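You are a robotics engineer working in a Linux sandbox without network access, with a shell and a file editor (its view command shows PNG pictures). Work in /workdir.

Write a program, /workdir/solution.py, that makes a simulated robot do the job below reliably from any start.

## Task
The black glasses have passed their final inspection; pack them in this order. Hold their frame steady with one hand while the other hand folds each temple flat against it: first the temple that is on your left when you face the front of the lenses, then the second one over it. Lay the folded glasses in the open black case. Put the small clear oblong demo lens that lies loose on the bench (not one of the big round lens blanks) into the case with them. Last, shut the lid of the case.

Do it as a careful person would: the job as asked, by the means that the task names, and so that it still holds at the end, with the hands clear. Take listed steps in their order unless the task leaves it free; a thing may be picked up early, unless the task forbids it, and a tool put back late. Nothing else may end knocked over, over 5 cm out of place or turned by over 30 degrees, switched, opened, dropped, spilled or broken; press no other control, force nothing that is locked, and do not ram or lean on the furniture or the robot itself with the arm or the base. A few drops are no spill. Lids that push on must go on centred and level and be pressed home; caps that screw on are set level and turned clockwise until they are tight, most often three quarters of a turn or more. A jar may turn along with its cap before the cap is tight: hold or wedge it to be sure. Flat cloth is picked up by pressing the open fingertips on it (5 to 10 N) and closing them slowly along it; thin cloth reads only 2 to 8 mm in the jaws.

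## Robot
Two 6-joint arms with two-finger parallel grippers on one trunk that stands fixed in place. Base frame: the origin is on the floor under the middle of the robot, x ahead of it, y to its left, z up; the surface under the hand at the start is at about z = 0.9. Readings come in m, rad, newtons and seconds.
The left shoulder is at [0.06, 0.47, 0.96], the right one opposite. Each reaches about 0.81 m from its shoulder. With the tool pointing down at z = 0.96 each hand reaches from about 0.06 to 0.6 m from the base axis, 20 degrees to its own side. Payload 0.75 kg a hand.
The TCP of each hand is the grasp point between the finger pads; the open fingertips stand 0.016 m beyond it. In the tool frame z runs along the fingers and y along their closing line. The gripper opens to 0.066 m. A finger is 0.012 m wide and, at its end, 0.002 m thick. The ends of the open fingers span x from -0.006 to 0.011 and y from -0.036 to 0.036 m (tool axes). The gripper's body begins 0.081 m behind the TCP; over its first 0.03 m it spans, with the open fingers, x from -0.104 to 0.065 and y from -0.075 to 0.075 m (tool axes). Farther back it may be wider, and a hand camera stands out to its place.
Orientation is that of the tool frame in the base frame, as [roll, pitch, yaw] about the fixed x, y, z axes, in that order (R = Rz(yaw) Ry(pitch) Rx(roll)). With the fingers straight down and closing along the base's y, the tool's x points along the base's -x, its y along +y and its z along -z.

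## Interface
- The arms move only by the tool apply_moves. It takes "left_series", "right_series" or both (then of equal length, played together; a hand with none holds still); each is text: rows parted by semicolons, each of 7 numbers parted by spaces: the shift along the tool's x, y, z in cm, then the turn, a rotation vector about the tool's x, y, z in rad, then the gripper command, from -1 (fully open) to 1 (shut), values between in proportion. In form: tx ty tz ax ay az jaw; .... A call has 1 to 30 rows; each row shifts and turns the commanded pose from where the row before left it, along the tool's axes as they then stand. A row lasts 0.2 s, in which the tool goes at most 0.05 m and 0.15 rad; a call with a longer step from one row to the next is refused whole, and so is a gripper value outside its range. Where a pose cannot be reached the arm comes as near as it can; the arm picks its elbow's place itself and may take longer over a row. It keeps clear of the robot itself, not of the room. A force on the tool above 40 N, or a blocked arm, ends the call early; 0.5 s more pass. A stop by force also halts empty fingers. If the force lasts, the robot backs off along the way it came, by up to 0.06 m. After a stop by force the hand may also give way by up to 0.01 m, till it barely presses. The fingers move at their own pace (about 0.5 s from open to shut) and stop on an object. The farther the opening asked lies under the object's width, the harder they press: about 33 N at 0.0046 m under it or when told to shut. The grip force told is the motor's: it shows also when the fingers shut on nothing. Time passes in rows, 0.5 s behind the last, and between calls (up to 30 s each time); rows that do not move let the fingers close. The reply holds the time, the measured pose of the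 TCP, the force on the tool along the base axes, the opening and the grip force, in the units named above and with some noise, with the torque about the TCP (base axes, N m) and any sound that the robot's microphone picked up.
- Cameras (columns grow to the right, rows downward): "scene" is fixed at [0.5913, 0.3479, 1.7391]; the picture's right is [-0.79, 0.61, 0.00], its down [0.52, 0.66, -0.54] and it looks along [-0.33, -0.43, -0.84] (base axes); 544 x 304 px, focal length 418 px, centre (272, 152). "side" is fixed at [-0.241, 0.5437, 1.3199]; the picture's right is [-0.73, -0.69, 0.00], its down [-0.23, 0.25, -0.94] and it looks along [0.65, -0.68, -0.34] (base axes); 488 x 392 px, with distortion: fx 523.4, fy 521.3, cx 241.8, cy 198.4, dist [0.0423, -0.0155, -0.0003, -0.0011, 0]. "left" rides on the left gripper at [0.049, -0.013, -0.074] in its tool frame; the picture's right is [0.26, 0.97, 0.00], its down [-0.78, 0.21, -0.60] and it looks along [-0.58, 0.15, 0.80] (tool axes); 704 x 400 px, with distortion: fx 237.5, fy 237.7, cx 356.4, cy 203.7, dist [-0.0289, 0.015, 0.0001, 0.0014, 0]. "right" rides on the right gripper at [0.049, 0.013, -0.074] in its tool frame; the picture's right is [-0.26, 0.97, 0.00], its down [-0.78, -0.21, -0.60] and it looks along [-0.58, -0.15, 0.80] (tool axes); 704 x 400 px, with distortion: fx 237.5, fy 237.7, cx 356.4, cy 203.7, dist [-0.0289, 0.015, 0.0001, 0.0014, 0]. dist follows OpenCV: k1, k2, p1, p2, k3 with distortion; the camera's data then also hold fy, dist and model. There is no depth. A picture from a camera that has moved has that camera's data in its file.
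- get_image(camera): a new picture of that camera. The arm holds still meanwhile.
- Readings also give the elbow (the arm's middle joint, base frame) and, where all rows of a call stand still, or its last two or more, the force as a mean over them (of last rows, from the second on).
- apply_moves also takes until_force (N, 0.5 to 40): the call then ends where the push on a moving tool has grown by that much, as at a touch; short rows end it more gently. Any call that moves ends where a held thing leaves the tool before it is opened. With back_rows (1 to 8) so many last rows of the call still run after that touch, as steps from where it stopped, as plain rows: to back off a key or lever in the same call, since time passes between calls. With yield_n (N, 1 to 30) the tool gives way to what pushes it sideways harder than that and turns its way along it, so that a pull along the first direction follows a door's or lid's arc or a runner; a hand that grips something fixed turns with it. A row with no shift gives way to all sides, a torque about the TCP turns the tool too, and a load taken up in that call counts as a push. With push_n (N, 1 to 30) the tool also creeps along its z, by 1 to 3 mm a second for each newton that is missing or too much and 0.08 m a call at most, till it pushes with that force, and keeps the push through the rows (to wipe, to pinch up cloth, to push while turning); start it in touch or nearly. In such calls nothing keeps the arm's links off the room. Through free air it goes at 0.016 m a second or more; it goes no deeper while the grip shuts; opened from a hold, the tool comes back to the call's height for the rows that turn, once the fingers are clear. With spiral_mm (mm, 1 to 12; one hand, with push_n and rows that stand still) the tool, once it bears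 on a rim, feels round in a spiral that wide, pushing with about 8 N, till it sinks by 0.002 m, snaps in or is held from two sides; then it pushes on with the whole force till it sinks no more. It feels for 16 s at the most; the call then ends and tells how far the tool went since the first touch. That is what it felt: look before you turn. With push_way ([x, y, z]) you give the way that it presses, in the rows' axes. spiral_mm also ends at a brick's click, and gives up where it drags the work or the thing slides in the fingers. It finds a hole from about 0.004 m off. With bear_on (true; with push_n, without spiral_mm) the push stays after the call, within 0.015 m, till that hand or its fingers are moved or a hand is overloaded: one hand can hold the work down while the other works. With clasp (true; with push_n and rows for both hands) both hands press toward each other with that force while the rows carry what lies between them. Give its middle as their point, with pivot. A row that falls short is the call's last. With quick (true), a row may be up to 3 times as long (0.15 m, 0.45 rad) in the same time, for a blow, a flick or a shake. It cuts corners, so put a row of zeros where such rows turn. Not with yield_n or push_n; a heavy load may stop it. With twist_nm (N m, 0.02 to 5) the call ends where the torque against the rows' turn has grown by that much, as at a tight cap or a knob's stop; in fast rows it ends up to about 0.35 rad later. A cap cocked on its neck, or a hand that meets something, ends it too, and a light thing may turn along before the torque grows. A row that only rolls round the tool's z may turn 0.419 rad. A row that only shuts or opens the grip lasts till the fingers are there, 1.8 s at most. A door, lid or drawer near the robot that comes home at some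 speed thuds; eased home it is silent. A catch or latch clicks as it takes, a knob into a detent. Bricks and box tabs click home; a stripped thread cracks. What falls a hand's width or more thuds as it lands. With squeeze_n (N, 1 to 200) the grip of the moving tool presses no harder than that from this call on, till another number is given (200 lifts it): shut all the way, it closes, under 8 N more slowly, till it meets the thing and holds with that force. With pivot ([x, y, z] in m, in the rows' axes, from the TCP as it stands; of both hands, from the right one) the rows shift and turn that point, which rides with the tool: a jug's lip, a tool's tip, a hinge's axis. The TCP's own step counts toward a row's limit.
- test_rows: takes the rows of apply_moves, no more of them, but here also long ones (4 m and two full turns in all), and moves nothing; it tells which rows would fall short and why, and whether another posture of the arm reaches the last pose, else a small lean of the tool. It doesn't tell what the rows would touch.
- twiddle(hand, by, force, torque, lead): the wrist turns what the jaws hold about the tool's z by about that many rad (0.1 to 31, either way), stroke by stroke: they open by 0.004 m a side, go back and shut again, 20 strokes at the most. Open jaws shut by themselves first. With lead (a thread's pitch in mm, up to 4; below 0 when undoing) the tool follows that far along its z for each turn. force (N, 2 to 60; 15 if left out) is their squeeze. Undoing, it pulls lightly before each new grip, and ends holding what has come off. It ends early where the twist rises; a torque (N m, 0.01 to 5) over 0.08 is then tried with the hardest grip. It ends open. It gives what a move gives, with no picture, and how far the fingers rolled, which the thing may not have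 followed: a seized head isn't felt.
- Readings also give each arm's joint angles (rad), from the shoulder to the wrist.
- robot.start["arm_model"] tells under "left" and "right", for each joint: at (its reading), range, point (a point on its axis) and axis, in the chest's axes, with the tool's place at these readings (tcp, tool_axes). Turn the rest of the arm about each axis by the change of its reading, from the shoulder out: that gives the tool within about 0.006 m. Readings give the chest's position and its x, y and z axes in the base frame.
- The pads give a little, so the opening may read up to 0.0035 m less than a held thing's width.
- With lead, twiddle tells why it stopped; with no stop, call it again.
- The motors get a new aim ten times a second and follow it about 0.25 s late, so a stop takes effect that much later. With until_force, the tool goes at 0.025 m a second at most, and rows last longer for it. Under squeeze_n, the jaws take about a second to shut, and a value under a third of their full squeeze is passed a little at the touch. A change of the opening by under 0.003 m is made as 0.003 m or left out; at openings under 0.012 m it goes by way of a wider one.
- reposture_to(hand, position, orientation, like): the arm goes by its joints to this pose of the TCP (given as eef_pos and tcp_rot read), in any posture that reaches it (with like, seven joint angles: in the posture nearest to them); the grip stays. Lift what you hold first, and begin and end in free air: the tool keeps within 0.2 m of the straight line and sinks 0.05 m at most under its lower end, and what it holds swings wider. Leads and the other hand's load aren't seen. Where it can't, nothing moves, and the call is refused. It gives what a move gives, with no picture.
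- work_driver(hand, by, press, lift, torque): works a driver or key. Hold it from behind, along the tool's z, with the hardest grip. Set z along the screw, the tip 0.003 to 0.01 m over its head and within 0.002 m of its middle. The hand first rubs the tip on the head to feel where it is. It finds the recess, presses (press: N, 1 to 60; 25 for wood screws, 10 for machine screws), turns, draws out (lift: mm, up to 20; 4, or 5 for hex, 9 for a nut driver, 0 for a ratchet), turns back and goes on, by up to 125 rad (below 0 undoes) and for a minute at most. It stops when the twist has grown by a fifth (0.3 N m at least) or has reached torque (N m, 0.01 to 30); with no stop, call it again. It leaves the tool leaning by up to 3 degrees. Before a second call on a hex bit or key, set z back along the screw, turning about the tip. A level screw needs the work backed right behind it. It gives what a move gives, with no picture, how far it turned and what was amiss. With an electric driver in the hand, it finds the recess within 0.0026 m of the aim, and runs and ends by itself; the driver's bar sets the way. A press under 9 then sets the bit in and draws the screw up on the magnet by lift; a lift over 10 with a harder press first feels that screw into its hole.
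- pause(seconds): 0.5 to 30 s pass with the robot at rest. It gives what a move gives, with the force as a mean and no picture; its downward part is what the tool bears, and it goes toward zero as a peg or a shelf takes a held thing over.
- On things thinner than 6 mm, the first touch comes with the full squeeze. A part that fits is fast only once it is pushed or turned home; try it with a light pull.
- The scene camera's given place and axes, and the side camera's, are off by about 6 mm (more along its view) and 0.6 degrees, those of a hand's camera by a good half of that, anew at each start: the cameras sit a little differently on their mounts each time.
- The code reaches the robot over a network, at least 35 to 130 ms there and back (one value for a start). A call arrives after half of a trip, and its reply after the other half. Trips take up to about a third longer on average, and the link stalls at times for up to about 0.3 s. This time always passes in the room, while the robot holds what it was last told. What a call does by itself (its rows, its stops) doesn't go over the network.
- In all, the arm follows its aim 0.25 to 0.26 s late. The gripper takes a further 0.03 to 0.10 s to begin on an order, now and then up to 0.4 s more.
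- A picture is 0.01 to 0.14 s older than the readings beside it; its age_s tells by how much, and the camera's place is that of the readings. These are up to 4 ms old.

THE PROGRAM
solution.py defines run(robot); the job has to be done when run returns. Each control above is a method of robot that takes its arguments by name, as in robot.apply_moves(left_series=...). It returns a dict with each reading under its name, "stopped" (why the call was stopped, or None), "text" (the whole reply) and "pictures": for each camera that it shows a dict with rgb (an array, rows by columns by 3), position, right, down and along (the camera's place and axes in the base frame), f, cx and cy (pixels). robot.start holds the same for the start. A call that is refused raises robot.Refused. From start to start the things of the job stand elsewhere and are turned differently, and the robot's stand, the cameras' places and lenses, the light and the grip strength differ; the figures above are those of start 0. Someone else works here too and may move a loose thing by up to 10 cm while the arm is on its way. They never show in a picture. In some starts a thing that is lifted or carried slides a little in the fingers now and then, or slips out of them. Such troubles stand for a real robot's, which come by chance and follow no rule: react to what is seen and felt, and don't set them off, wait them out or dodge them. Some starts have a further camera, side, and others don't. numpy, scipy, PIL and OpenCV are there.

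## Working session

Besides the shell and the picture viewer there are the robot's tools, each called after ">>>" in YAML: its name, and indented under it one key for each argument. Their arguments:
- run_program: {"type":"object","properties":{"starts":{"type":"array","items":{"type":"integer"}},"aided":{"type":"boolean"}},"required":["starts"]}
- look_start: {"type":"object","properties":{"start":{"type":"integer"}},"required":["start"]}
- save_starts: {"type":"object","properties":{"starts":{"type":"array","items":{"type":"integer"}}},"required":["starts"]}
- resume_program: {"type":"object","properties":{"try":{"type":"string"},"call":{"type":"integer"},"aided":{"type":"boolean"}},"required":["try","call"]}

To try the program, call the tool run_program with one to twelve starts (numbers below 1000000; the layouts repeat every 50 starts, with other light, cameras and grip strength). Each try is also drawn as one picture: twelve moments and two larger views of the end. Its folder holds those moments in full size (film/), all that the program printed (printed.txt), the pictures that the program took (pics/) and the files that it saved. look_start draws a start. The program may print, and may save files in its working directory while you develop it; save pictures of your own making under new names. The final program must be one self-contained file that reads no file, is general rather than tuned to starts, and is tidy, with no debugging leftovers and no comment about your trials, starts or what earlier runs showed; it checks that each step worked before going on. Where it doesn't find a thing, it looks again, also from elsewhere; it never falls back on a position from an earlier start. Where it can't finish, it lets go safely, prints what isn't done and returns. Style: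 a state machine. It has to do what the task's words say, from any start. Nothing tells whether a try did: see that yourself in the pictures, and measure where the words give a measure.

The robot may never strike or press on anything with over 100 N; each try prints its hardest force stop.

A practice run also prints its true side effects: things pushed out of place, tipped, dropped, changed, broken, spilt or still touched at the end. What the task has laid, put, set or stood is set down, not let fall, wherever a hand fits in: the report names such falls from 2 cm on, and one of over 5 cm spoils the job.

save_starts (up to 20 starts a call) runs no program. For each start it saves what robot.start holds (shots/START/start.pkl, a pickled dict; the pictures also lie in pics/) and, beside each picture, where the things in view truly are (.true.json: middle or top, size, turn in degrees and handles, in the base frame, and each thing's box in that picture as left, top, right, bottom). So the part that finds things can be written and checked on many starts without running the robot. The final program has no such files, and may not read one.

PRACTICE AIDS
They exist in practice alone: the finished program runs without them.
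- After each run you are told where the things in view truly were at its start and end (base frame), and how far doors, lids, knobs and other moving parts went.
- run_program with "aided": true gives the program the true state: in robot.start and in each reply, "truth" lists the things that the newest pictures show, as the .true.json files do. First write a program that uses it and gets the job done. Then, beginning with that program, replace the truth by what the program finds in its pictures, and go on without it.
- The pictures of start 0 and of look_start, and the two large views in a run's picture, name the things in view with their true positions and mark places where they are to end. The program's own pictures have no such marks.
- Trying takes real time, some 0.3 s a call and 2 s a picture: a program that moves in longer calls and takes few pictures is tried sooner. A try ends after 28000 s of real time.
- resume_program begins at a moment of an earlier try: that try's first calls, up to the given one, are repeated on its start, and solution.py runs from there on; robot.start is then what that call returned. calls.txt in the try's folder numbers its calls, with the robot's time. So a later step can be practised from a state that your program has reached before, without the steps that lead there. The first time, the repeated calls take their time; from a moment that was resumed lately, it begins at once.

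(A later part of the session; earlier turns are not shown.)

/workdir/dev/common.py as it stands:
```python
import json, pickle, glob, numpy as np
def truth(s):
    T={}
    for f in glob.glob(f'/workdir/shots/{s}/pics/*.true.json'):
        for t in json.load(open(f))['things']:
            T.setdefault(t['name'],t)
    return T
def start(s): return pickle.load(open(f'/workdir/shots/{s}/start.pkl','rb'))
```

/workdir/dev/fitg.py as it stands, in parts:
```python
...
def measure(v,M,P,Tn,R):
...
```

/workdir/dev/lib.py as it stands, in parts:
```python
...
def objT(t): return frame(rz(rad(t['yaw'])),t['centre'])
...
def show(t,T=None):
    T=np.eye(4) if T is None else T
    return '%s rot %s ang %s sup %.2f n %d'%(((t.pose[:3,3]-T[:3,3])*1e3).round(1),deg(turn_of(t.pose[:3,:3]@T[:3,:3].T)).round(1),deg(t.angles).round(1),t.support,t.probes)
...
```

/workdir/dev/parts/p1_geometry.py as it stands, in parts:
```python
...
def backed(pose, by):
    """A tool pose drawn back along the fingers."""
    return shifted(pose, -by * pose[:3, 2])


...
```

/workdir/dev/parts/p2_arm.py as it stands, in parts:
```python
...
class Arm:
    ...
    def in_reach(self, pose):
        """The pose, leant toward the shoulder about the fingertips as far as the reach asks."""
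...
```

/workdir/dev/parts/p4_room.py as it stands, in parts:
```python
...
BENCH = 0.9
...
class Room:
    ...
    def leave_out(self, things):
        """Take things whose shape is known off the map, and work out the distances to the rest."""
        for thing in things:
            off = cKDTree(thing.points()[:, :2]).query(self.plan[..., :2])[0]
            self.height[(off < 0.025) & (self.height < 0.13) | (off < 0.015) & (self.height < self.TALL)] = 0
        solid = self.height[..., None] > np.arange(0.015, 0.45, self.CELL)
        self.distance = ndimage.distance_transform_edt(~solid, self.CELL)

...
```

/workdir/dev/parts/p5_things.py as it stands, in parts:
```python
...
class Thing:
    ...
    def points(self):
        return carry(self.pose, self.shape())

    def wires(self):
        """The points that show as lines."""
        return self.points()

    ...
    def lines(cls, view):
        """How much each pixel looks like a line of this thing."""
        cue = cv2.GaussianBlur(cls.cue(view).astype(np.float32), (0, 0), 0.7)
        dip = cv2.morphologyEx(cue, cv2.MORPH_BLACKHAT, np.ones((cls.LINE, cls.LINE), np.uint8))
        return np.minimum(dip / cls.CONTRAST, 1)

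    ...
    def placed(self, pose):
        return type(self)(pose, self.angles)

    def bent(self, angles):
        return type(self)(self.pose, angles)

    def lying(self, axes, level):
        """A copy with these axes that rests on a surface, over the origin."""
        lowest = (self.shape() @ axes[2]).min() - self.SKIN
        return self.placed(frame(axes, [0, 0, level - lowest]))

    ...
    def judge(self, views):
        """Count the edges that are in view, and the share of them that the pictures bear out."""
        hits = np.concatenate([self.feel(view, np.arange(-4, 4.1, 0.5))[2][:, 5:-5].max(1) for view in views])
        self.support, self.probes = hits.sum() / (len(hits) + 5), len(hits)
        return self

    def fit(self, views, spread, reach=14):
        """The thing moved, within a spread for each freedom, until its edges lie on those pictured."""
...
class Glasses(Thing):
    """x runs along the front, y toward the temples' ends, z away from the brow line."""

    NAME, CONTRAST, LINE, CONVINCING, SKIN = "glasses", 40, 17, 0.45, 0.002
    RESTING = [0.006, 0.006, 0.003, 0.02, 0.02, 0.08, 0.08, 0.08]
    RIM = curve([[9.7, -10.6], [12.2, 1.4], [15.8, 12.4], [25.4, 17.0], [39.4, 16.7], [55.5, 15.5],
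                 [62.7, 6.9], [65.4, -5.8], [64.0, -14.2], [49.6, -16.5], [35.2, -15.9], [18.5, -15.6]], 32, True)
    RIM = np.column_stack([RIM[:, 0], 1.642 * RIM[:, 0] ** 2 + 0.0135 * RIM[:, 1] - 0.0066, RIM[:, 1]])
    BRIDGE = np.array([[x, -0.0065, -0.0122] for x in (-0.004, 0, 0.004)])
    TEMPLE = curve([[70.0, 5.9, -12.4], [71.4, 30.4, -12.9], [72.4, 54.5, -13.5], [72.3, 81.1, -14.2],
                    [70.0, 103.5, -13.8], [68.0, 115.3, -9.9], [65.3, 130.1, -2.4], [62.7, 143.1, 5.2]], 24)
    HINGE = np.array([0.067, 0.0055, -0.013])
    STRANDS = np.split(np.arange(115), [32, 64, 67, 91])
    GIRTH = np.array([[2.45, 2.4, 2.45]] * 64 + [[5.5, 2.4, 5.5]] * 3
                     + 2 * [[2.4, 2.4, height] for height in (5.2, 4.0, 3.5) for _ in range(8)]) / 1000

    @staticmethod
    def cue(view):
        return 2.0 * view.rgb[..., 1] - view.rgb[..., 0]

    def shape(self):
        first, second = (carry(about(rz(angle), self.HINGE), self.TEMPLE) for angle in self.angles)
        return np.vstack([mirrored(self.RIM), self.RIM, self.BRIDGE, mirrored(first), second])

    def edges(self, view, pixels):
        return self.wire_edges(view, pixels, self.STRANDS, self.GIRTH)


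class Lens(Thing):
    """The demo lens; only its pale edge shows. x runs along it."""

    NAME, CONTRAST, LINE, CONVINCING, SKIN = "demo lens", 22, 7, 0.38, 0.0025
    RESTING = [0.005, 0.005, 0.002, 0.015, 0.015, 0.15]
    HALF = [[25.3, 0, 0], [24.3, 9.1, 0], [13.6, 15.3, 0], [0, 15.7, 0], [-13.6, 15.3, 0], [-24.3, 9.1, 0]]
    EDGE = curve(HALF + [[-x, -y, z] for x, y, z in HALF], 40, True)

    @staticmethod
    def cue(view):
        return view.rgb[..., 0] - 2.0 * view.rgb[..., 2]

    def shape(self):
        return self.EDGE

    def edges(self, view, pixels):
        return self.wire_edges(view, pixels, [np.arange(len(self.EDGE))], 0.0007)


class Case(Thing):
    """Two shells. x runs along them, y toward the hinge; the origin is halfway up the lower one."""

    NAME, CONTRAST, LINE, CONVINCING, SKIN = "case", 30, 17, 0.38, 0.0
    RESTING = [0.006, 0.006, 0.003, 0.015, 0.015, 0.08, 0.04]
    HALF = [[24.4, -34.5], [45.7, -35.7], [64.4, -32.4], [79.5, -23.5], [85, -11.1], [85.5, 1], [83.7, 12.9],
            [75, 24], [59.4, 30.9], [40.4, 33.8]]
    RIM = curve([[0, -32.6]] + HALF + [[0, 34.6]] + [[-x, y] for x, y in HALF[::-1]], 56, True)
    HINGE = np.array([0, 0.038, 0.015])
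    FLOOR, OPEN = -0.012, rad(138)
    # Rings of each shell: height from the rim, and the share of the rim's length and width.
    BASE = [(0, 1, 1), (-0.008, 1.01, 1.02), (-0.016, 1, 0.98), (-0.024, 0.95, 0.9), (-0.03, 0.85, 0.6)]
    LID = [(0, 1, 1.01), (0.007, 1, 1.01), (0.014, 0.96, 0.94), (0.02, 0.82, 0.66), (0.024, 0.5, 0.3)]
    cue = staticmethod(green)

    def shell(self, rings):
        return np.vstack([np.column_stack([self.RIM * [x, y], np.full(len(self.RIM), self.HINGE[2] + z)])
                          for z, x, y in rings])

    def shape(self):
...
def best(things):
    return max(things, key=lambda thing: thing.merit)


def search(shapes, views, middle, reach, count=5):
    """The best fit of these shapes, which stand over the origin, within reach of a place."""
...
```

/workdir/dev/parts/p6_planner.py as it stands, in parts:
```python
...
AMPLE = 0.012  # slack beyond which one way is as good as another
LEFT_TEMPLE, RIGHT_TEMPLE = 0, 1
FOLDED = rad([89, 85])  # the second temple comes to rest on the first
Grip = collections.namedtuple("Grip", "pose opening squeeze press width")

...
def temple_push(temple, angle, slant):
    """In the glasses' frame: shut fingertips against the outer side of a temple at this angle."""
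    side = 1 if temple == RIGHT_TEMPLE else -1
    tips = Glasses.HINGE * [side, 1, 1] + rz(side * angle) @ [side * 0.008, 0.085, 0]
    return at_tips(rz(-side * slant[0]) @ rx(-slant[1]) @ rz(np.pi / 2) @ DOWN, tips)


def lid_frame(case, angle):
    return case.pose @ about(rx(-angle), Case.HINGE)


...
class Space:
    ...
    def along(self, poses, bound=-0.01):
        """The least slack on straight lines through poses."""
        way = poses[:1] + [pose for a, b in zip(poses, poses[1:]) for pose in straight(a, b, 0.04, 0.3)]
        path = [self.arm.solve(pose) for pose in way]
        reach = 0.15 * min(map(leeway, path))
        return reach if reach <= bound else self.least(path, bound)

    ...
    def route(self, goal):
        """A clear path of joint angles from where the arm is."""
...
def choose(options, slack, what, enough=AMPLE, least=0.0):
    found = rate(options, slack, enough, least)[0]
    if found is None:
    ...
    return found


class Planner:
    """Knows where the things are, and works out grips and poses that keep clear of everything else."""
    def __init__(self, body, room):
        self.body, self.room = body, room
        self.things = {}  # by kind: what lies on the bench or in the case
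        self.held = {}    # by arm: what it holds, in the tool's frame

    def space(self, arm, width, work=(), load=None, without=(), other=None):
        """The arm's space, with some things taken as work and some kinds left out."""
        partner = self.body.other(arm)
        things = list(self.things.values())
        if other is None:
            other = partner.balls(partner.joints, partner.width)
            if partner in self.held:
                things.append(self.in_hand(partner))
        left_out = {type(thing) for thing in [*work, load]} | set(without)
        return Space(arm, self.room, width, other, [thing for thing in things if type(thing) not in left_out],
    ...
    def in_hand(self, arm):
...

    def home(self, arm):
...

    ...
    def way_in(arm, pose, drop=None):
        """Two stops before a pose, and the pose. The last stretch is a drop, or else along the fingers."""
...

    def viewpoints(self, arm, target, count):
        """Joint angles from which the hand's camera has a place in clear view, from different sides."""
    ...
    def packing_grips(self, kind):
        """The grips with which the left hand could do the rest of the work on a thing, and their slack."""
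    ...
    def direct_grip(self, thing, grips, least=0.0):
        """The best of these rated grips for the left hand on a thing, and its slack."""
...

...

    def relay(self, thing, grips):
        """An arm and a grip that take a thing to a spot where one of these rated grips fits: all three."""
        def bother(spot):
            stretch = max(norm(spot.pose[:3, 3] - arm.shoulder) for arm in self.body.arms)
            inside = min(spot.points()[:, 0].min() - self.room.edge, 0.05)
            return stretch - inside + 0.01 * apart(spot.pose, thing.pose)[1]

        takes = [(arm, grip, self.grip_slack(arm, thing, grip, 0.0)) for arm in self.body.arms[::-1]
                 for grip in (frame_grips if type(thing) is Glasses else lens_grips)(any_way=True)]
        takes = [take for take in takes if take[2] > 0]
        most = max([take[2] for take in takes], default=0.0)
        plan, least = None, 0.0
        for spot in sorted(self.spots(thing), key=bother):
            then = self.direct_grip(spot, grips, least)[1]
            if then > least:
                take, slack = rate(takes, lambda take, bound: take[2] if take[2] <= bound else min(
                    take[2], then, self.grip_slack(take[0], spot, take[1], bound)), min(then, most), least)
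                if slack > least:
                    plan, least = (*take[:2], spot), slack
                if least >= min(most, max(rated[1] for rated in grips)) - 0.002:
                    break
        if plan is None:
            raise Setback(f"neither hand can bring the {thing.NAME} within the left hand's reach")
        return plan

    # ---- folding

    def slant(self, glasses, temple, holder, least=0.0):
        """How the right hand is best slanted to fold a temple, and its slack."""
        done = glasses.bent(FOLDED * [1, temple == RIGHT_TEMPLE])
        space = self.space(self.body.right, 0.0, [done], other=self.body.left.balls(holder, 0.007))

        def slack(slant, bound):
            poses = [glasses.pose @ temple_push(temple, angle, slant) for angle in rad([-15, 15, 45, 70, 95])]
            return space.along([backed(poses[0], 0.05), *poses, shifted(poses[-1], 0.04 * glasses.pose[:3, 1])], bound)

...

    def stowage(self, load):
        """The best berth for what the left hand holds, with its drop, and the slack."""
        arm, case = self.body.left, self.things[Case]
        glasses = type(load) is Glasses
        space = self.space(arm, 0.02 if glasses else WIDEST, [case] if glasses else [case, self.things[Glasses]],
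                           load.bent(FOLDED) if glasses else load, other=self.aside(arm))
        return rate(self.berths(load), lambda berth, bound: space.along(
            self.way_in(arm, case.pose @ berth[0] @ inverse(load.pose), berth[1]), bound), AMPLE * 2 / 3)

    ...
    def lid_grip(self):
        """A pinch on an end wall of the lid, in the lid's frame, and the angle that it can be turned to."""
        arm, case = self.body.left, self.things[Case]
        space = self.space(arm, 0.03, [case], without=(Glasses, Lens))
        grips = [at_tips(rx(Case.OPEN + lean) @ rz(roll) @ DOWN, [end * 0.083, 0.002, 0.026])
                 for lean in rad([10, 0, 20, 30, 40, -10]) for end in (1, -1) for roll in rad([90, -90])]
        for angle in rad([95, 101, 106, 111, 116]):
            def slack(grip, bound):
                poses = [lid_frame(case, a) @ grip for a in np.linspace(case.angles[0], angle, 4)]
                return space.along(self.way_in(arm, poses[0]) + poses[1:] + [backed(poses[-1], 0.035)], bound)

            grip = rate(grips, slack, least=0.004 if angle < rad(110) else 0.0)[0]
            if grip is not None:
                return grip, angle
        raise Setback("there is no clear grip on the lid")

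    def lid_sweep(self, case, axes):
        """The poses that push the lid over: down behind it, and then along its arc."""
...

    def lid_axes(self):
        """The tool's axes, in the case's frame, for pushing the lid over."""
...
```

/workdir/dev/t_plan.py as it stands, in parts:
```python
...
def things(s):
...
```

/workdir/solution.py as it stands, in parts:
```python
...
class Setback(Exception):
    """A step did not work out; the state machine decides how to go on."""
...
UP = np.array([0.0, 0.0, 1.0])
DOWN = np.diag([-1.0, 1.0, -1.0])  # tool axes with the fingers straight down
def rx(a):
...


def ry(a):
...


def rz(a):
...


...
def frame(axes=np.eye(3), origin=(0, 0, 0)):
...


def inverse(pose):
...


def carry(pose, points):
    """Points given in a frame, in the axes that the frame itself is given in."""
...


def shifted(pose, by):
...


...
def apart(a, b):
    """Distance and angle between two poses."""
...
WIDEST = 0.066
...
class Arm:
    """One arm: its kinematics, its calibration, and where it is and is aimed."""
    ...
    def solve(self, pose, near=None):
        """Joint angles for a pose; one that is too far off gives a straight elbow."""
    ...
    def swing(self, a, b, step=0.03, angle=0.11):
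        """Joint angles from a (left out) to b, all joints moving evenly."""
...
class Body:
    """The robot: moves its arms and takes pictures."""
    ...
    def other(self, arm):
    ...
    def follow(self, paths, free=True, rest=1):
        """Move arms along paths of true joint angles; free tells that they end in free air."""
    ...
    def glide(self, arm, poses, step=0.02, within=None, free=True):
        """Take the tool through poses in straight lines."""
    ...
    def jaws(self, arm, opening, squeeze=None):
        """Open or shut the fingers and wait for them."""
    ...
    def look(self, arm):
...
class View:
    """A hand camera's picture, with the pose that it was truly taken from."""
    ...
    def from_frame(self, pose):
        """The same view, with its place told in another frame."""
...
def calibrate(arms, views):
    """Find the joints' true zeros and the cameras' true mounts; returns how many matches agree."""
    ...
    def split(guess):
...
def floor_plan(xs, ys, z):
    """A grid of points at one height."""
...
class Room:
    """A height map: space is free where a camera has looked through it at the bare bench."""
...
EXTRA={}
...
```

View /workdir/dev/m.png

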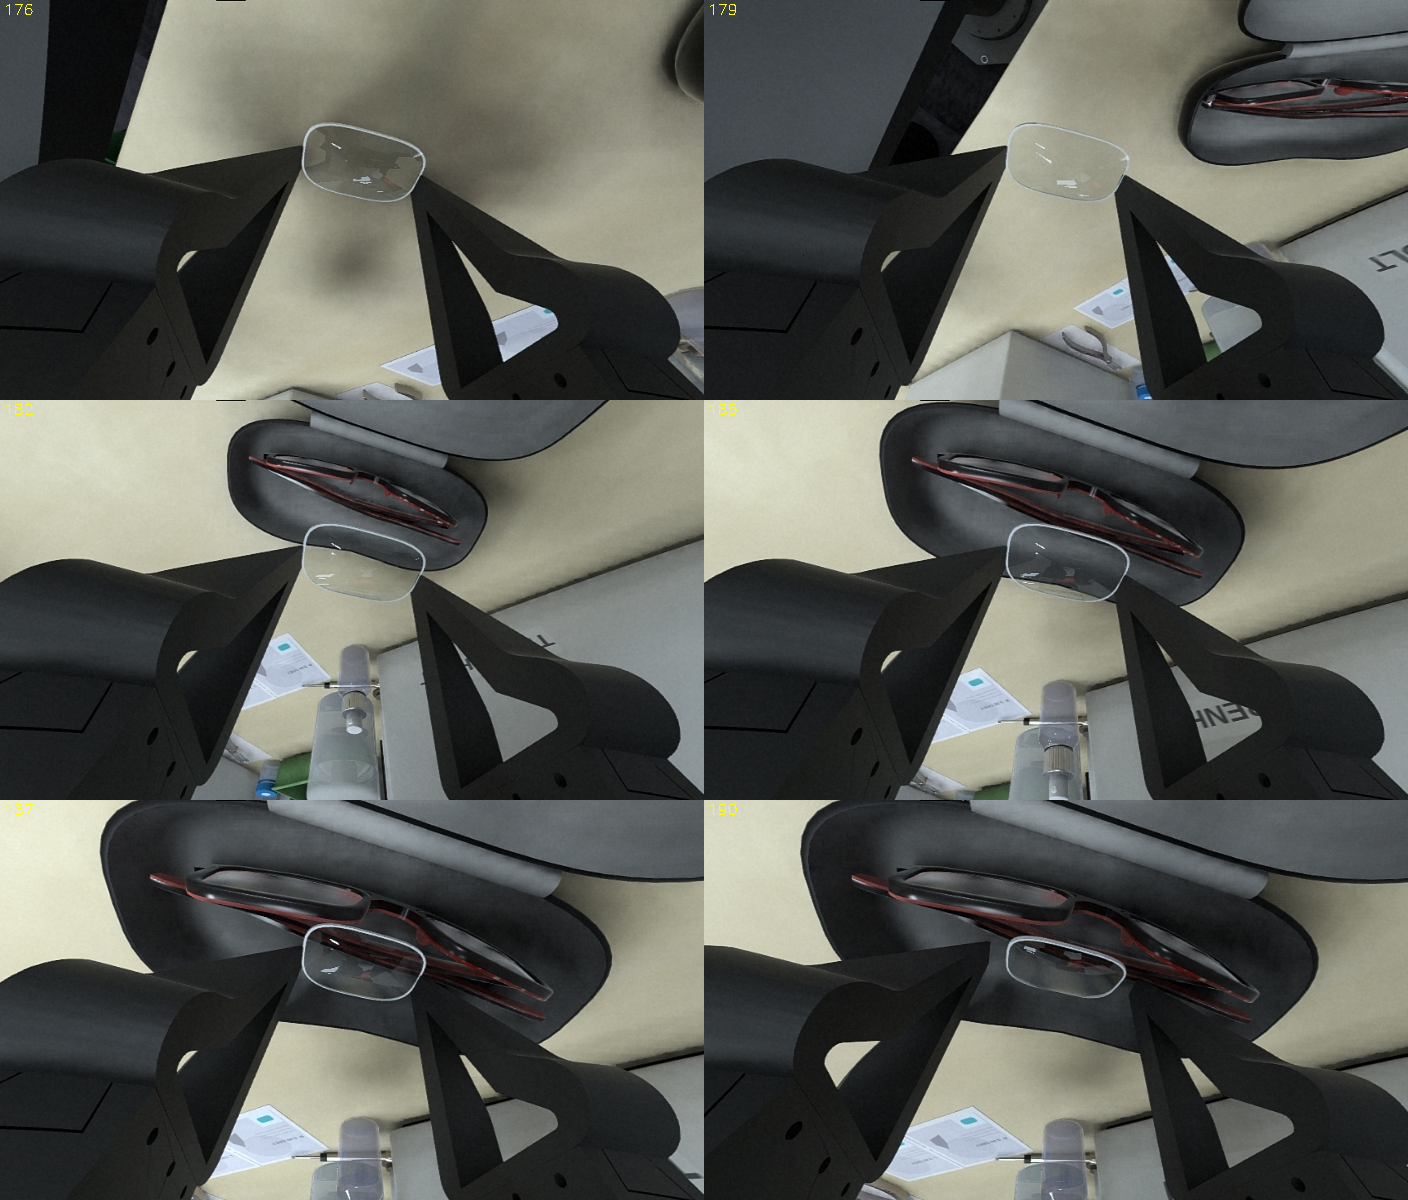

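```bash
cd /workdir/dev; cat > parts/p7_skills.py <<'E'


# ---------------------------------------------------------------- what the hands do

# Where the left hand looks from at first, mirrored for the right one:
# x, y, z, yaw, pitch, roll and the fingers' opening.
SURVEY = [(0.26, 0.09, 1.10, 40, -20, -20, WIDEST), (0.27, 0.07, 1.08, 70, 0, -40, 0.0),
          (0.25, 0.30, 1.07, 40, -10, -40, WIDEST), (0.36, 0.25, 1.14, 50, -20, -40, WIDEST),
          (0.25, 0.30, 1.07, 0, -20, -10, 0.0), (0.32, 0.20, 1.05, -30, 10, 10, WIDEST),
          (0.37, 0.12, 1.10, -50, -10, -10, WIDEST), (0.28, 0.25, 1.09, -110, -10, 30, 0.0)]
MIRROR = np.diag([1.0, -1, 1, 1])


class Hands:
    """The robot's skills. Each checks its own outcome, and raises Setback where that is not right."""

    def __init__(self, body):
        self.body = body
        self.plan = None
        self.exits = {}    # by arm: the pose that leads away from what it is at
        self.missing = {}  # by kind: how a thing lay before it went from its place

    # ---- getting about

    def travel(self, arm, joints, opening=WIDEST):
        self.draw_back(arm)
        load = self.plan.held.get(arm)
        if load is None:
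            arm.opening = opening
        path = self.plan.space(arm, max(arm.width, arm.opening), load=load).route(joints)
        self.body.follow({arm: path}, rest=2)

    def draw_back(self, arm):
        if arm in self.exits:
            self.body.glide(arm, [self.exits.pop(arm)], step=0.012)

    def park(self, arm):
        if np.abs(arm.joints - self.plan.home(arm)).max() > 0.05:
            self.travel(arm, self.plan.home(arm))

    # ---- seeing

    def survey(self):
        """Look the bench over with both hands, calibrate, and find the things."""
        views = []
        for x, y, z, yaw, pitch, roll, opening in SURVEY:
            pose = frame(rx(rad(roll)) @ ry(rad(pitch)) @ rz(rad(yaw)) @ DOWN, [x, y, z])
            paths = {}
            for arm, goal in zip(self.body.arms, (pose, MIRROR @ pose @ MIRROR)):
                arm.opening = opening
                paths[arm] = arm.swing(arm.joints, arm.solve(goal), 0.04, 0.13)
            self.body.follow(paths, rest=2)
            views += [self.body.look(arm) for arm in self.body.arms]
        if calibrate(self.body.arms, views) < 100:
            raise Setback("the pictures of the bench do not agree")
        self.plan = Planner(self.body, Room(views))
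        for kind in (Case, Glasses, Lens):
            thing = search(kind(np.eye(4), kind.AS_FOUND).shapes()[:1], views, (0.42, 0.0), (0.26, 0.5), 12)
            if thing.seen:
                self.plan.note(thing)
            else:
                self.missing[kind] = thing
        self.plan.room.leave_out(self.plan.things.values())

    def look_round(self, arm, place, count):
        views = []
        for joints in self.plan.viewpoints(arm, place, count):
            self.travel(arm, joints)
            views.append(self.body.look(arm))
        return views

    def lose(self, thing, why):
        self.plan.things.pop(type(thing), None)
        self.plan.packed.discard(type(thing))
        self.missing[type(thing)] = thing
        raise Setback(f"the {thing.NAME} {why}")

    def track(self, kind, views):
        """Fit a thing anew; the newest view has to show it where it was."""
        before = self.plan.things[kind]
        thing = before.fit(views, kind.RESTING)
        newest = thing.placed(thing.pose).judge(views[-1:])
        if not newest.seen:
            moved = search(before.shapes()[:1], views[-1:], before.pose[:2, 3], 0.12)
            if moved.seen and moved.merit > newest.merit + 10 and moved.off(thing) > 0.01:
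                self.lose(moved, "has been moved")
            if newest.probes > 40 and newest.support < 0.6 * kind.CONVINCING:
                self.lose(before, "is not where it was")
        if thing.seen:
            self.plan.note(thing)
        return self.plan.things[kind]

    def inspect(self, arm, kind):
        views = self.look_round(arm, self.plan.things[kind].middle(), 2)
        if not views:
            raise Setback(f"there is no clear view of the {kind.NAME}")
        self.track(kind, views)
        return views

    def find(self, kind):
        """Look for a thing where it was last, and then all over the bench."""
        last = self.missing[kind]
        grid = floor_plan(self.plan.room.edge + np.array([0.08, 0.22]), np.arange(-0.4, 0.41, 0.16), BENCH)
        places = sorted(grid.reshape(-1, 3), key=lambda place: norm(place - last.middle()))
        for place in [np.append(last.middle()[:2], BENCH)] + places:
            arm = self.body.left if place[1] > -0.02 else self.body.right
            if self.body.other(arm) not in self.plan.held:
                self.park(self.body.other(arm))
            views = self.look_round(arm, place, 3)
            thing = search(last.shapes(), views, place[:2], 0.15) if views else last.placed(last.pose)
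            if thing.seen:
                del self.missing[kind]
                self.plan.note(thing)
                return
        raise Setback(f"the {kind.NAME} is nowhere to be seen")

    def refit_load(self, arm, view):
        """Measure how the held thing sits in the fingers."""
        load = self.plan.held[arm]
        if arm.width < 0.4 * self.grips[arm].width:
            self.slipped(arm)
        seen = load.fit([view.from_frame(view.tool)], load.HELD, 20)
        if seen.seen:
            self.plan.held[arm] = seen

    def slipped(self, arm):
        thing = self.plan.in_hand(arm)
        del self.plan.held[arm]
        self.lose(thing, "slipped out of the fingers")

    # ---- taking up and setting down

    def close_in(self, arm, aim, measure, opening=WIDEST, drop=None):
        """Go to the last stop before the pose that aim() gives, measuring on the way."""
        self.travel(arm, arm.solve(self.plan.way_in(arm, aim(), drop)[0]), opening)
        views = [self.body.look(arm)]
        measure(views)
        for _ in range(3):
            stop = self.plan.way_in(arm, aim(), drop)[1]
            self.body.glide(arm, [stop], within=0.002)
            views.append(self.body.look(arm))
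            measure(views)
            if apart(stop, self.plan.way_in(arm, aim(), drop)[1])[0] < 0.006:
                break
        self.exits[arm] = self.plan.way_in(arm, aim(), drop)[1]
        return aim()

    def grasp(self, arm, grip):
        self.body.jaws(arm, 0.0, grip.squeeze)
        if abs(arm.width - grip.width) > 0.0035:
            found = arm.width
            self.body.jaws(arm, grip.opening)
            raise Setback(f"the fingers stopped at {found:.4f} m, not at {grip.width:.4f} m")

    def pick(self, arm, kind, grip):
        plan = self.plan
        self.park(self.body.other(arm))
        pose = self.close_in(arm, lambda: plan.things[kind].pose @ grip.pose,
                             lambda views: self.track(kind, views), grip.opening)
        if grip.press:
            self.body.glide(arm, [backed(pose, 0.008)], step=0.008, within=0.002)
            self.body.glide(arm, [shifted(pose, -grip.press * UP)], step=0.005, free=False)
        else:
            self.body.glide(arm, [pose], step=0.008, within=0.002)
        self.grasp(arm, grip)
        plan.held[arm] = plan.things.pop(kind).placed(inverse(grip.pose))
        self.grips[arm] = grip
        self.draw_back(arm)
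        self.refit_load(arm, self.body.look(arm))

    def put(self, arm, place, measure, press, opening, drop=None):
        """Set the held thing down with the pose that place() gives."""
        plan = self.plan

        def measure_both(views):
            self.refit_load(arm, views[-1])
            measure(views)

        pose = self.close_in(arm, lambda: place() @ inverse(plan.held[arm].pose), measure_both, drop=drop)
        self.body.glide(arm, [shifted(pose, 0.008 * UP)], step=0.008, within=0.002)
        self.body.glide(arm, [shifted(pose, -press * UP)], step=0.004, free=False)
        thing = plan.in_hand(arm)
        self.body.jaws(arm, opening)
        del plan.held[arm]
        plan.note(thing)
        self.draw_back(arm)

    def set_down(self, arm, spot):
        self.put(arm, lambda: spot.pose, lambda views: None, 0.002, self.grips[arm].opening)
        self.track(type(spot), [self.body.look(arm)])

    def stow(self, berth, drop):
        """Lay what the left hand holds in the case."""
        arm, plan = self.body.left, self.plan
        kind = type(plan.held[arm])
        self.put(arm, lambda: plan.things[Case].pose @ berth, lambda views: self.track(Case, views),
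                 0.0015, 0.018 if kind is Glasses else WIDEST, drop)
        plan.packed.add(kind)

    def check_packed(self):
        """See that the things in the case lie in it."""
        plan = self.plan
        views = self.inspect(self.body.left, Case)
        for kind in list(plan.packed):
            thing = plan.things[kind].fit(views, kind.PACKED)
            if thing.seen:
                plan.note(thing)
            if not (thing.seen and plan.things[Case].holds(thing)):
                self.lose(thing, "does not lie in the case")

    # ---- folding

    def temple_angle(self, temple):
        """Measure a temple's angle with the camera of the hand that holds the glasses."""
        holder = self.body.left
        view = self.body.look(holder)
        self.refit_load(holder, view)
        load, view = self.plan.held[holder], view.from_frame(view.tool)
        load = best(load.bent(np.where(np.arange(2) == temple, angle, load.angles)).fit([view], load.HELD, 12)
                    for angle in rad(np.arange(0, 91, 7.5)))
        if not load.seen:
            raise Setback("the glasses cannot be made out in the hand")
        self.plan.held[holder] = load
        return load.angles[temple]

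    def fold(self, temple):
        """Sweep a temple round with the right hand's shut fingers until it is seen to lie flat."""
        body, plan = self.body, self.plan
        holder, arm = body.left, body.right
        start = self.temple_angle(temple) - rad(15)
        slant = plan.slant(plan.in_hand(holder), temple, holder.joints, -0.006)[0]
        if slant is None:
            raise Setback("the right hand cannot reach the temple")
        offset = np.eye(4)  # from the left arm's reckoning to the right one's

        def push(angle):
            return offset @ plan.in_hand(holder).pose @ temple_push(temple, angle, slant)

        self.travel(arm, arm.solve(backed(push(start), 0.05)), 0.0)
        seen = plan.in_hand(holder).fit([body.look(arm)], [0.005] * 3 + [0.02] * 3 + [0.02] * 2, 20)
        if seen.seen:
            offset = seen.pose @ inverse(plan.in_hand(holder).pose)
        self.exits[arm] = backed(push(start), 0.05)
        body.glide(arm, [push(start)], within=0.002)
        aim = FOLDED[temple] - rad(10)
        for _ in range(5):
            self.exits[arm] = shifted(push(aim), 0.04 * plan.in_hand(holder).pose[:3, 1])
            body.glide(arm, [push(angle) for angle in np.linspace(start, aim, int((aim - start) / 0.1) + 2)[1:]],
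                       free=False)
            short = FOLDED[temple] - self.temple_angle(temple)
            if not rad(1.5) < short < rad(35) or aim > FOLDED[temple] + rad(20):
                break
            start, aim = aim, aim + short + rad(1.5)
        self.draw_back(arm)
        self.temple_angle(temple)
        if not plan.held[holder].folded(temple):
            raise Setback("the temple does not lie flat")

    # ---- the lid

    def lid_angle(self):
        """Measure the lid's angle, and the case's place with it."""
        case = self.plan.things[Case]
        views = self.look_round(self.body.left, case.pose[:3, 3] + 0.02 * UP, 3)
        seen = best(case.bent([angle]).fit(views, Case.RESTING, 20) for angle in np.linspace(0, Case.OPEN, 15))
        if not seen.seen:
            self.lose(case, "is not where it was")
        self.plan.note(seen)
        return seen.angles[0]

    def raise_lid(self):
        """Turn the lid upright by its end wall: a push on it as it lies back would only shove the case."""
        arm, plan = self.body.left, self.plan
        grip, goal = plan.lid_grip()

        def pose(angle=None):
            case = plan.things[Case]
            return lid_frame(case, case.angles[0] if angle is None else angle) @ grip.pose

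        self.close_in(arm, pose, lambda views: self.track(Case, views), grip.opening)
        self.body.glide(arm, [pose()], step=0.008, within=0.002)
        self.grasp(arm, grip)
        try:
            self.body.glide(arm, [pose(angle) for angle in np.linspace(plan.things[Case].angles[0], goal, 8)[1:]],
                            step=0.006, free=False)
        finally:
            self.exits[arm] = arm.in_reach(backed(arm.pose, 0.035))
            self.body.jaws(arm, 0.02)
        plan.note(plan.things[Case].bent([goal + rad(4)]))
        self.draw_back(arm)

    def shut_lid(self):
        """Push the upright lid over until it falls shut."""
        arm, plan = self.body.left, self.plan
        axes = plan.lid_axes()
        self.close_in(arm, lambda: plan.lid_sweep(plan.things[Case], axes)[2],
                      lambda views: self.track(Case, views), 0.0, 0.04)
        way = plan.lid_sweep(plan.things[Case], axes)
        self.body.glide(arm, [way[2]], step=0.01, within=0.002)
        try:
            self.body.glide(arm, way[3:], step=0.008, free=False)
        finally:
            self.exits[arm] = arm.in_reach(shifted(arm.pose, 0.04 * UP))
        self.draw_back(arm)
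E
cat > parts/p8_job.py <<'E'


# ---------------------------------------------------------------- the job

class State(enum.Enum):
    SURVEY = enum.auto()
    TAKE_GLASSES = enum.auto()
    FOLD_FIRST = enum.auto()
    FOLD_SECOND = enum.auto()
    STOW_GLASSES = enum.auto()
    TAKE_LENS = enum.auto()
    STOW_LENS = enum.auto()
    RAISE_LID = enum.auto()
    SHUT_LID = enum.auto()
    RELAY = enum.auto()
    RECOVER = enum.auto()
    FINISH = enum.auto()
    DONE = enum.auto()


class Job:
    """The state machine. Each state is a method that does its step and returns the next state."""

    VISITS = {State.SURVEY: 2, State.RELAY: 12, State.RECOVER: 30}  # allowed; 8 for any other state

    def __init__(self, robot):
        self.robot = robot
        self.body = Body(robot)
        self.hands = Hands(self.body)
        self.errand = None  # arm, grip and spot for a thing that has to lie elsewhere first

    @property
    def plan(self):
        return self.hands.plan

    def run(self):
        state, visits = State.SURVEY, collections.Counter()
        while state is not State.DONE:
            visits[state] += 1
            if visits[state] > self.VISITS.get(state, 8):
                state = State.FINISH
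            try:
                state = getattr(self, state.name.lower())()
            except (Setback, self.robot.Refused) as trouble:
                print(f"{state.name}: {trouble}")
                state = State.RECOVER

    def next_step(self):
        """The state that follows from how things stand."""
        plan = self.plan
        load = plan.held.get(self.body.left)
        if self.errand and self.errand[0] in plan.held:
            return State.RELAY
        if type(load) is Glasses:
            if not load.folded(LEFT_TEMPLE):
                return State.FOLD_FIRST
            return State.STOW_GLASSES if load.folded(RIGHT_TEMPLE) else State.FOLD_SECOND
        if Glasses not in plan.packed:
            return State.TAKE_GLASSES
        if Lens not in plan.packed:
            return State.TAKE_LENS if load is None else State.STOW_LENS
        lid = plan.things[Case].angles[0]
        return State.RAISE_LID if lid > rad(121) else State.SHUT_LID if lid > rad(4) else State.FINISH

    def survey(self):
        self.hands.survey()
        return State.RECOVER if self.hands.missing else State.TAKE_GLASSES

    def take(self, kind):
        """Take a thing with the left hand, unless it is better moved first."""
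        plan = self.plan
        grips = plan.packing_grips(kind)
        if not grips:
            raise Setback(f"no grip on the {kind.NAME} leads into the case")
        rated, slack = plan.direct_grip(plan.things[kind], grips)
        self.errand = plan.relay(plan.things[kind], grips, max(slack + 0.002, 0)) if slack < 0.004 else None
        if self.errand:
            return State.RELAY
        if rated is None:
            raise Setback(f"neither hand can get at the {kind.NAME}")
        self.hands.pick(self.body.left, kind, rated[0])
        return self.next_step()

    def take_glasses(self):
        return self.take(Glasses)

    def take_lens(self):
        return self.take(Lens)

    def relay(self):
        arm, grip, spot = self.errand
        if arm not in self.plan.held:
            self.hands.pick(arm, type(spot), grip)
        self.hands.set_down(arm, spot)
        self.errand = None
        return self.next_step()

    def fold(self, temple):
        holder = self.body.left
        load = self.plan.held[holder]
        if self.plan.slant(self.plan.in_hand(holder), temple, holder.joints)[1] <= 0:
            station = self.plan.station(load)[0]
            if station is None:
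                raise Setback("there is no room to fold the glasses")
            self.hands.park(self.body.right)
            self.hands.travel(holder, holder.solve(station @ inverse(load.pose)))
        self.hands.fold(temple)
        return self.next_step()

    def fold_first(self):
        return self.fold(LEFT_TEMPLE)

    def fold_second(self):
        return self.fold(RIGHT_TEMPLE)

    def stow(self):
        """Lay the left hand's load in the case, or down again if the grip no longer suits the case."""
        arm = self.body.left
        self.hands.park(self.body.right)
        self.hands.refit_load(arm, self.hands.inspect(arm, Case)[-1])
        berth = self.plan.stowage(self.plan.held[arm], -0.004)[0]
        if berth is None:
            self.errand = arm, None, self.plan.free_spot(arm)
            return State.RELAY
        self.hands.stow(*berth)
        self.hands.check_packed()
        return self.next_step()

    stow_glasses = stow_lens = stow

    def raise_lid(self):
        self.hands.raise_lid()
        self.hands.lid_angle()
        return self.next_step()

    def shut_lid(self):
        self.hands.shut_lid()
        self.hands.lid_angle()
        return self.next_step()

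    def recover(self):
        """Get the hands clear, find what has gone from its place, and go on from there."""
        hands = self.hands
        if self.plan is None:
            return State.SURVEY
        for arm in self.body.arms[::-1]:
            hands.draw_back(arm)
        for arm in list(self.plan.held):
            hands.refit_load(arm, self.body.look(arm))
        for kind in list(hands.missing):
            hands.find(kind)
        return self.next_step()

    def finish(self):
        """Let go of what is still held, take the hands away, and say what is left undone."""
        undone = self.undone()
        for arm in self.body.arms[::-1] if self.plan else ():
            try:
                if arm in self.plan.held:
                    self.hands.set_down(arm, self.plan.free_spot(arm))
                self.hands.park(arm)
            except (Setback, self.robot.Refused) as trouble:
                print(f"FINISH: {trouble}")
        print("Not done: " + ", ".join(undone) + "." if undone else "The glasses and the lens are packed.")
        return State.DONE

    def undone(self):
        packed = self.plan.packed if self.plan else ()
        case = self.plan.things.get(Case) if self.plan else None
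        steps = {"folding and packing the glasses": Glasses in packed, "packing the demo lens": Lens in packed,
                 "shutting the lid": case is not None and case.angles[0] <= rad(4)}
        return [step for step, done in steps.items() if not done]


def run(robot):
    Job(robot).run()
E
python3 - <<'E'
import re
def sub(f,a,b,c=1):
    s=open(f).read();assert s.count(a)>=1,(f,a);open(f,'w').write(s.replace(a,b,c))
f='parts/p5_things.py'
sub(f,'''    def wires(self):
        """The points that show as lines."""''','''    def middle(self):
        return self.points().mean(0)

    def off(self, other):
        """How far this outline lies from another one."""
        return np.percentile(cKDTree(other.points()).query(self.points())[0], 90)

    def shapes(self):
        """The ways that it may lie on the bench, the likeliest first."""
        return [self.lying(np.eye(3), BENCH)]

    def wires(self):
        """The points that show as lines."""''')
sub(f,'''0.08, 0.08, 0.08]
''','''0.08, 0.08, 0.08]
    PACKED = [0.005, 0.005, 0.003, 0.2, 0.05, 0.08, 0.03, 0.03]
    HELD = [0.004, 0.003, 0.004, 0.04, 0.08, 0.04, 0.06, 0.06]
    AS_FOUND, FOLDED = [0, 0], rad([89, 85])  # the second temple comes to rest on the first
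''')
sub(f,'''    def shape(self):
        first, second''','''    def folded(self, temple):
        return self.angles[temple] > self.FOLDED[temple] - rad(4)

    def shape(self):
        first, second''')
sub(f,'''0.015, 0.015, 0.15]
''','''0.015, 0.015, 0.15]
    PACKED = [0.006, 0.006, 0.005, 0.3, 0.3, 0.2]
    HELD = [0.004, 0.002, 0.002, 0.04, 0.15, 0.1]
    AS_FOUND = []
''')
sub(f,'''    FLOOR, OPEN = -0.012, rad(138)
''','''    FLOOR, OPEN = -0.012, rad(138)
    AS_FOUND = [OPEN]
''')
sub(f,'''    def wires(self):
        return self.points().reshape(2''','''    def holds(self, thing):
        """Whether a thing lies within the lower shell, low enough for the lid to shut."""
        inside = carry(inverse(self.pose), thing.points())
        rim = self.RIM.astype(np.float32)
        out = max(-cv2.pointPolygonTest(rim, (x, y), True) for x, y, _ in inside)
        return out < 0.004 and inside[:, 2].max() < self.HINGE[2] + 0.019

    def wires(self):
        return self.points().reshape(2''')
f='parts/p6_planner.py'
sub(f,'FOLDED = rad([89, 85])  # the second temple comes to rest on the first\n','FOLDED = Glasses.FOLDED\n')
sub(f,'''        self.held = {}    # by arm: what it holds, in the tool's frame
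''','''        self.held = {}    # by arm: what it holds, in the tool's frame
        self.packed = set()  # the kinds that lie in the case

    def note(self, thing):
        """Take a new measurement; what lies in the case goes with it."""
        if type(thing) is Case and Case in self.things:
            move = thing.pose @ inverse(self.things[Case].pose)
            for kind in self.packed:
                self.things[kind] = self.things[kind].placed(move @ self.things[kind].pose)
        self.things[type(thing)] = thing
''')
sub(f,'def relay(self, thing, grips):','def relay(self, thing, grips, least):')
sub(f,'plan, least = None, 0.0','plan = None')
sub(f,'''        if plan is None:
            raise Setback(f"neither hand can bring the {thing.NAME} within the left hand's reach")
        return plan
''','''        return plan

    def free_spot(self, arm):
        """A near spot where an arm can set its load down."""
        thing, load = self.in_hand(arm), self.held[arm]

        def slack(spot, bound):
            return self.space(arm, WIDEST, [spot]).along(self.way_in(arm, spot.pose @ inverse(load.pose)), bound)

        spots = sorted(self.spots(thing), key=lambda spot: spot.off(thing))
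        return choose(spots, slack, f"spot for the {thing.NAME}", AMPLE / 2, -0.005)
''')
sub(f,'def stowage(self, load):','def stowage(self, load, least=0.0):')
sub(f,'berth[1]), bound), AMPLE * 2 / 3)','berth[1]), bound), AMPLE * 2 / 3, least)')
sub(f,'                return grip, angle','                return Grip(grip, 0.03, 15, 0.0, 0.0045), angle')
f='parts/p7_skills.py'
sub(f,'''        self.exits = {} ''','''        self.grips = {}    # by arm: its latest grip
        self.exits = {} ''')
E
cat > spy.py <<'E'


# ======== dev harness
import pickle as _pk, traceback as _tb, time as _time, builtins as _bi
np.set_printoptions(precision=4,suppress=True,linewidth=200)
NAMES=('glasses','left temple','right temple','demo lens','glasses case','black case lid')
class Spy:
    def __init__(s,robot):
        s._r=robot;s.start=robot.start;s.Refused=robot.Refused;s.n=0;s.truth={};s.log=[];s.t=0;s._see(robot.start)
    def _see(s,r):
        for t in r.get('truth',[]): s.truth[t['name']]=t
        s.t=r.get('time_s',s.t);s.last=r
    def __getattr__(s,name):
        f=getattr(s._r,name)
        def call(**k):
            r=f(**k);s.n+=1;s._see(r)
            if 'ound' in r.get('text','') : D('sound:',r['text'][r['text'].find('ound')-1:][:80].split('\n')[0])
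            if r.get('stopped'): D('STOPPED',r['stopped'])
            s.log.append((s.n,name,k,{a:b for a,b in r.items() if a not in('pictures','truth')},{n:t for n,t in s.truth.items() if n in NAMES}))
            return r
        return call
SPY=None;VIEWS=[];TRACE=[];EXTRA={};FITS=[]
def D(*a): TRACE.append('%4d %4.0f '%(SPY.n,SPY.t)+' '.join(map(str,a)))
def print(*a): D('PRINT',*a);_bi.print(*a)
def tell(t):
    return '%s %s rot %s ang %s sup %.2f/%d'%(type(t).__name__,(t.pose[:3,3]*1e3).round(1),np.degrees(Rotation.from_matrix(t.pose[:3,:3]).as_euler('xyz')).round(1),np.degrees(t.angles).round(1),t.support,t.probes)
def tru():
    T=SPY.truth;o=[]
    for n in NAMES:
        if n in T: o.append('%s %s'%(n[0],T[n]['now']) if 'temple' in n or 'lid' in n else '%s %s y%s t%s'%(n[-4:],(np.array(T[n]['centre'])*1e3).round().astype(int),T[n]['yaw'],T[n]['tilt']))
    return ' '.join(o)
_vi=View.__init__
def _vinit(s,picture,arm,other):
    _vi(s,picture,arm,other)
    if SPY: s.n=SPY.n;VIEWS.append(dict(n=SPY.n,side=arm.side,read=arm.read,width=arm.width,oread=other.read,owidth=other.width,pic={k:v for k,v in picture.items() if k!='rgb'},truth=SPY.log[-1][4] if SPY.log else {}))
View.__init__=_vinit
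def _after(cls,name,fn):
    f=getattr(cls,name)
    def g(*a,**k):
        r=f(*a,**k);fn(r,*a,**k);return r
    setattr(cls,name,g)
def _keep(tag,t,views): FITS.append((SPY.n,tag,type(t).__name__,t.pose,t.angles,[v.n for v in views],t.support,t.probes))
def _track(r,s,kind,views): D('  track',tell(r),'newest %.2f/%d'%(lambda t:(t.support,t.probes))(r.placed(r.pose).judge(views[-1:])));_keep('track',r,views)
_after(Hands,'track',_track)
def _load(r,s,arm,v): t=s.plan.held[arm];D('  load',tell(t),'w %.4f'%arm.width);_keep('load',t,[v])
_after(Hands,'refit_load',_load)
_after(Hands,'temple_angle',lambda r,s,t:D('  temple',tell(s.plan.held[s.body.left]),'|',tru()))
_after(Hands,'lid_angle',lambda r,s:D('  lid',tell(s.plan.things[Case])))
_after(Hands,'survey',lambda r,s:[D('  found',tell(t)) for t in list(s.plan.things.values())+list(s.missing.values())]+[D('  edge',s.plan.room.edge)])
_after(Hands,'find',lambda r,s,k:D('  found',tell(s.plan.things[k])))
_after(Hands,'check_packed',lambda r,s:[D('  packed',tell(s.plan.things[k].placed(inverse(s.plan.things[Case].pose)@s.plan.things[k].pose)),'%.2f'%s.plan.things[k].support) for k in s.plan.packed])
_after(Hands,'grasp',lambda r,s,arm,g:D('  grasp',arm.side,'%.4f'%arm.width))
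_lose=Hands.lose
def _l(s,t,why): D('  lose',tell(t),why);_lose(s,t,why)
Hands.lose=_l
def _snap(job):
    h=job.hands;r,job.robot,job.body.robot=job.robot,None,None
    try: _pk.dump(_Dump(job),open('state_%d.pkl'%SPY.n,'wb'))
    finally: job.robot=job.body.robot=r
class _P(_pk.Pickler):
    def reducer_override(s,o):
        if isinstance(o,type) and globals().get(o.__name__) is o: return str,('@'+o.__name__,)
        return NotImplemented
def _Dump(job):
    h=job.hands;p=h.plan;side=lambda a:a.side;th=lambda t:(type(t).__name__,t.pose,t.angles)
    d=dict(arms=[dict(a.__dict__) for a in job.body.arms],truth=SPY.truth,n=SPY.n)
    if p: d.update(room={k:v for k,v in p.room.__dict__.items() if k in('height','edge')},things=[th(t) for t in p.things.values()],held={a.side:th(t) for a,t in p.held.items()},packed=[k.__name__ for k in p.packed],
        grips={a.side:tuple(g) for a,g in h.grips.items()},exits={a.side:e for a,e in h.exits.items()},missing=[th(t) for t in h.missing.values()],errand=job.errand and (job.errand[0].side,job.errand[1] and tuple(job.errand[1]),th(job.errand[2])))
    return d
def restore(d,robot):
    job=Job.__new__(Job);job.robot=robot;b=job.body=Body.__new__(Body);b.robot=robot
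    b.left,b.right=b.arms=Arm.__new__(Arm),Arm.__new__(Arm)
    for a,x in zip(b.arms,d['arms']): a.__dict__.update(x)
    A=dict(left=b.left,right=b.right);th=lambda t:globals()[t[0]](t[1],t[2]);h=job.hands=Hands(b)
    room=Room.__new__(Room);room.plan=floor_plan(Room.XS,Room.YS,BENCH);room.__dict__.update(d['room']);room.leave_out([])
    p=h.plan=Planner(b,room);p.things={type(t):t for t in map(th,d['things'])};p.held={A[a]:th(t) for a,t in d['held'].items()};p.packed={globals()[k] for k in d['packed']}
    h.grips={A[a]:Grip(*g) for a,g in d['grips'].items()};h.exits={A[a]:e for a,e in d['exits'].items()};h.missing={type(t):t for t in map(th,d['missing'])}
    e=d['errand'];job.errand=e and (A[e[0]],e[1] and Grip(*e[1]),th(e[2]))
    return job
for _s in State:
    if _s is not State.DONE:
        def _w(name=_s.name,f=getattr(Job,_s.name.lower())):
            def g(job):
                if SPY: D(name,'cpu %.0f'%_time.process_time(),'|',tru());_snap(job)
                return f(job)
            return g
        setattr(Job,_s.name.lower(),_w())
RESUME=None
def run(robot):
    global SPY
    SPY=Spy(robot);t=_time.time()
    try:
        if RESUME:
            d=_pk.load(open('/workdir/runs/%s/state_%d.pkl'%RESUME,'rb'));job=restore(d,SPY);SPY.n=d['n'];SPY.truth.update(d['truth']);Job.survey=lambda j:State.RECOVER
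        else: job=Job(SPY)
        job.run()
    except Exception: D(_tb.format_exc());raise
    finally:
        st={k:v for k,v in robot.start.items() if k!='pictures'};st['pictures']={c:{k:v for k,v in p.items() if k!='rgb'} for c,p in robot.start.get('pictures',{}).items()}
        _pk.dump(dict(start=st,views=VIEWS,log=SPY.log,extra=EXTRA,fits=FITS),open('log.pkl','wb'))
        D('END real %.0f s, cpu %.0f s'%(_time.time()-t,_time.process_time()),'|',tru());open('trace.txt','w').write('\n'.join(TRACE)+'\n')
E
cat > mk.sh <<'E'
#!/bin/bash
# mk.sh [run call] : traced build;  mk.sh final : the clean program
cd /workdir/dev
if [ "$1" = final ]; then cat parts/p* > ../solution.py; else cat parts/p* spy.py > ../solution.py; [ -n "$2" ] && echo "RESUME=('$1',$2)" >> ../solution.py; fi
python3 -m py_compile ../solution.py
E
./mk.sh; python3 -m pyflakes ../solution.py 2>/dev/null | head
cat > t_survey.py <<'E'
from lib import *
import time
for run in('014_start0','014_start7','014_start26'):
    L,b,V=load(run);V=V[:16];T=truth(int(run.split('start')[1]))
    for kind,n in((Case,'glasses case'),(Glasses,'glasses'),(Lens,'demo lens')):
        t=time.time();x=search(kind(np.eye(4),kind.AS_FOUND).shapes()[:1],V,(0.42,0),(.26,.5),12);print(n,show(x,objT(T[n])),'%.1fs'%(time.time()-t))
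E
python3 t_survey.py
```

```text
glasses case [-1.8  5.2  3.5] rot [ 0.  -0.5 -0.2] ang [138.4] sup 0.61 n 757 2.7s
glasses [ 2.4  2.4 -2.7] rot [-0.6 -0.5 -1.9] ang [-2.7  1.1] sup 0.72 n 1166 1.6s
demo lens [280.6 274.9  -2.4] rot [ 0.1  0.1 71.8] ang [] sup 0.38 n 798 0.6s
glasses case [ 2.3  1.1 -3.1] rot [-0.6  0.6  0. ] ang [138.3] sup 0.66 n 1041 2.7s
glasses [ 4.7 -1.4 -4.4] rot [-0.5  0.4  0.5] ang [ 0.4 -0.9] sup 0.83 n 1146 1.6s
demo lens [194.1  25.8  -3.4] rot [ -0.4   0.4 162. ] ang [] sup 0.34 n 504 0.6s
glasses case [ 1.1 -1.4  0.8] rot [-0.1  0.1  0. ] ang [137.] sup 0.64 n 1147 2.7s
glasses [ 1.9 -0.2  0.7] rot [ 0.2 -0.1 -0.4] ang [0.1 0.4] sup 0.82 n 1378 1.6s
demo lens [ 0.5 -0.4  1.2] rot [   0.5   -0.1 -179.8] ang [] sup 0.39 n 422 0.6s
```

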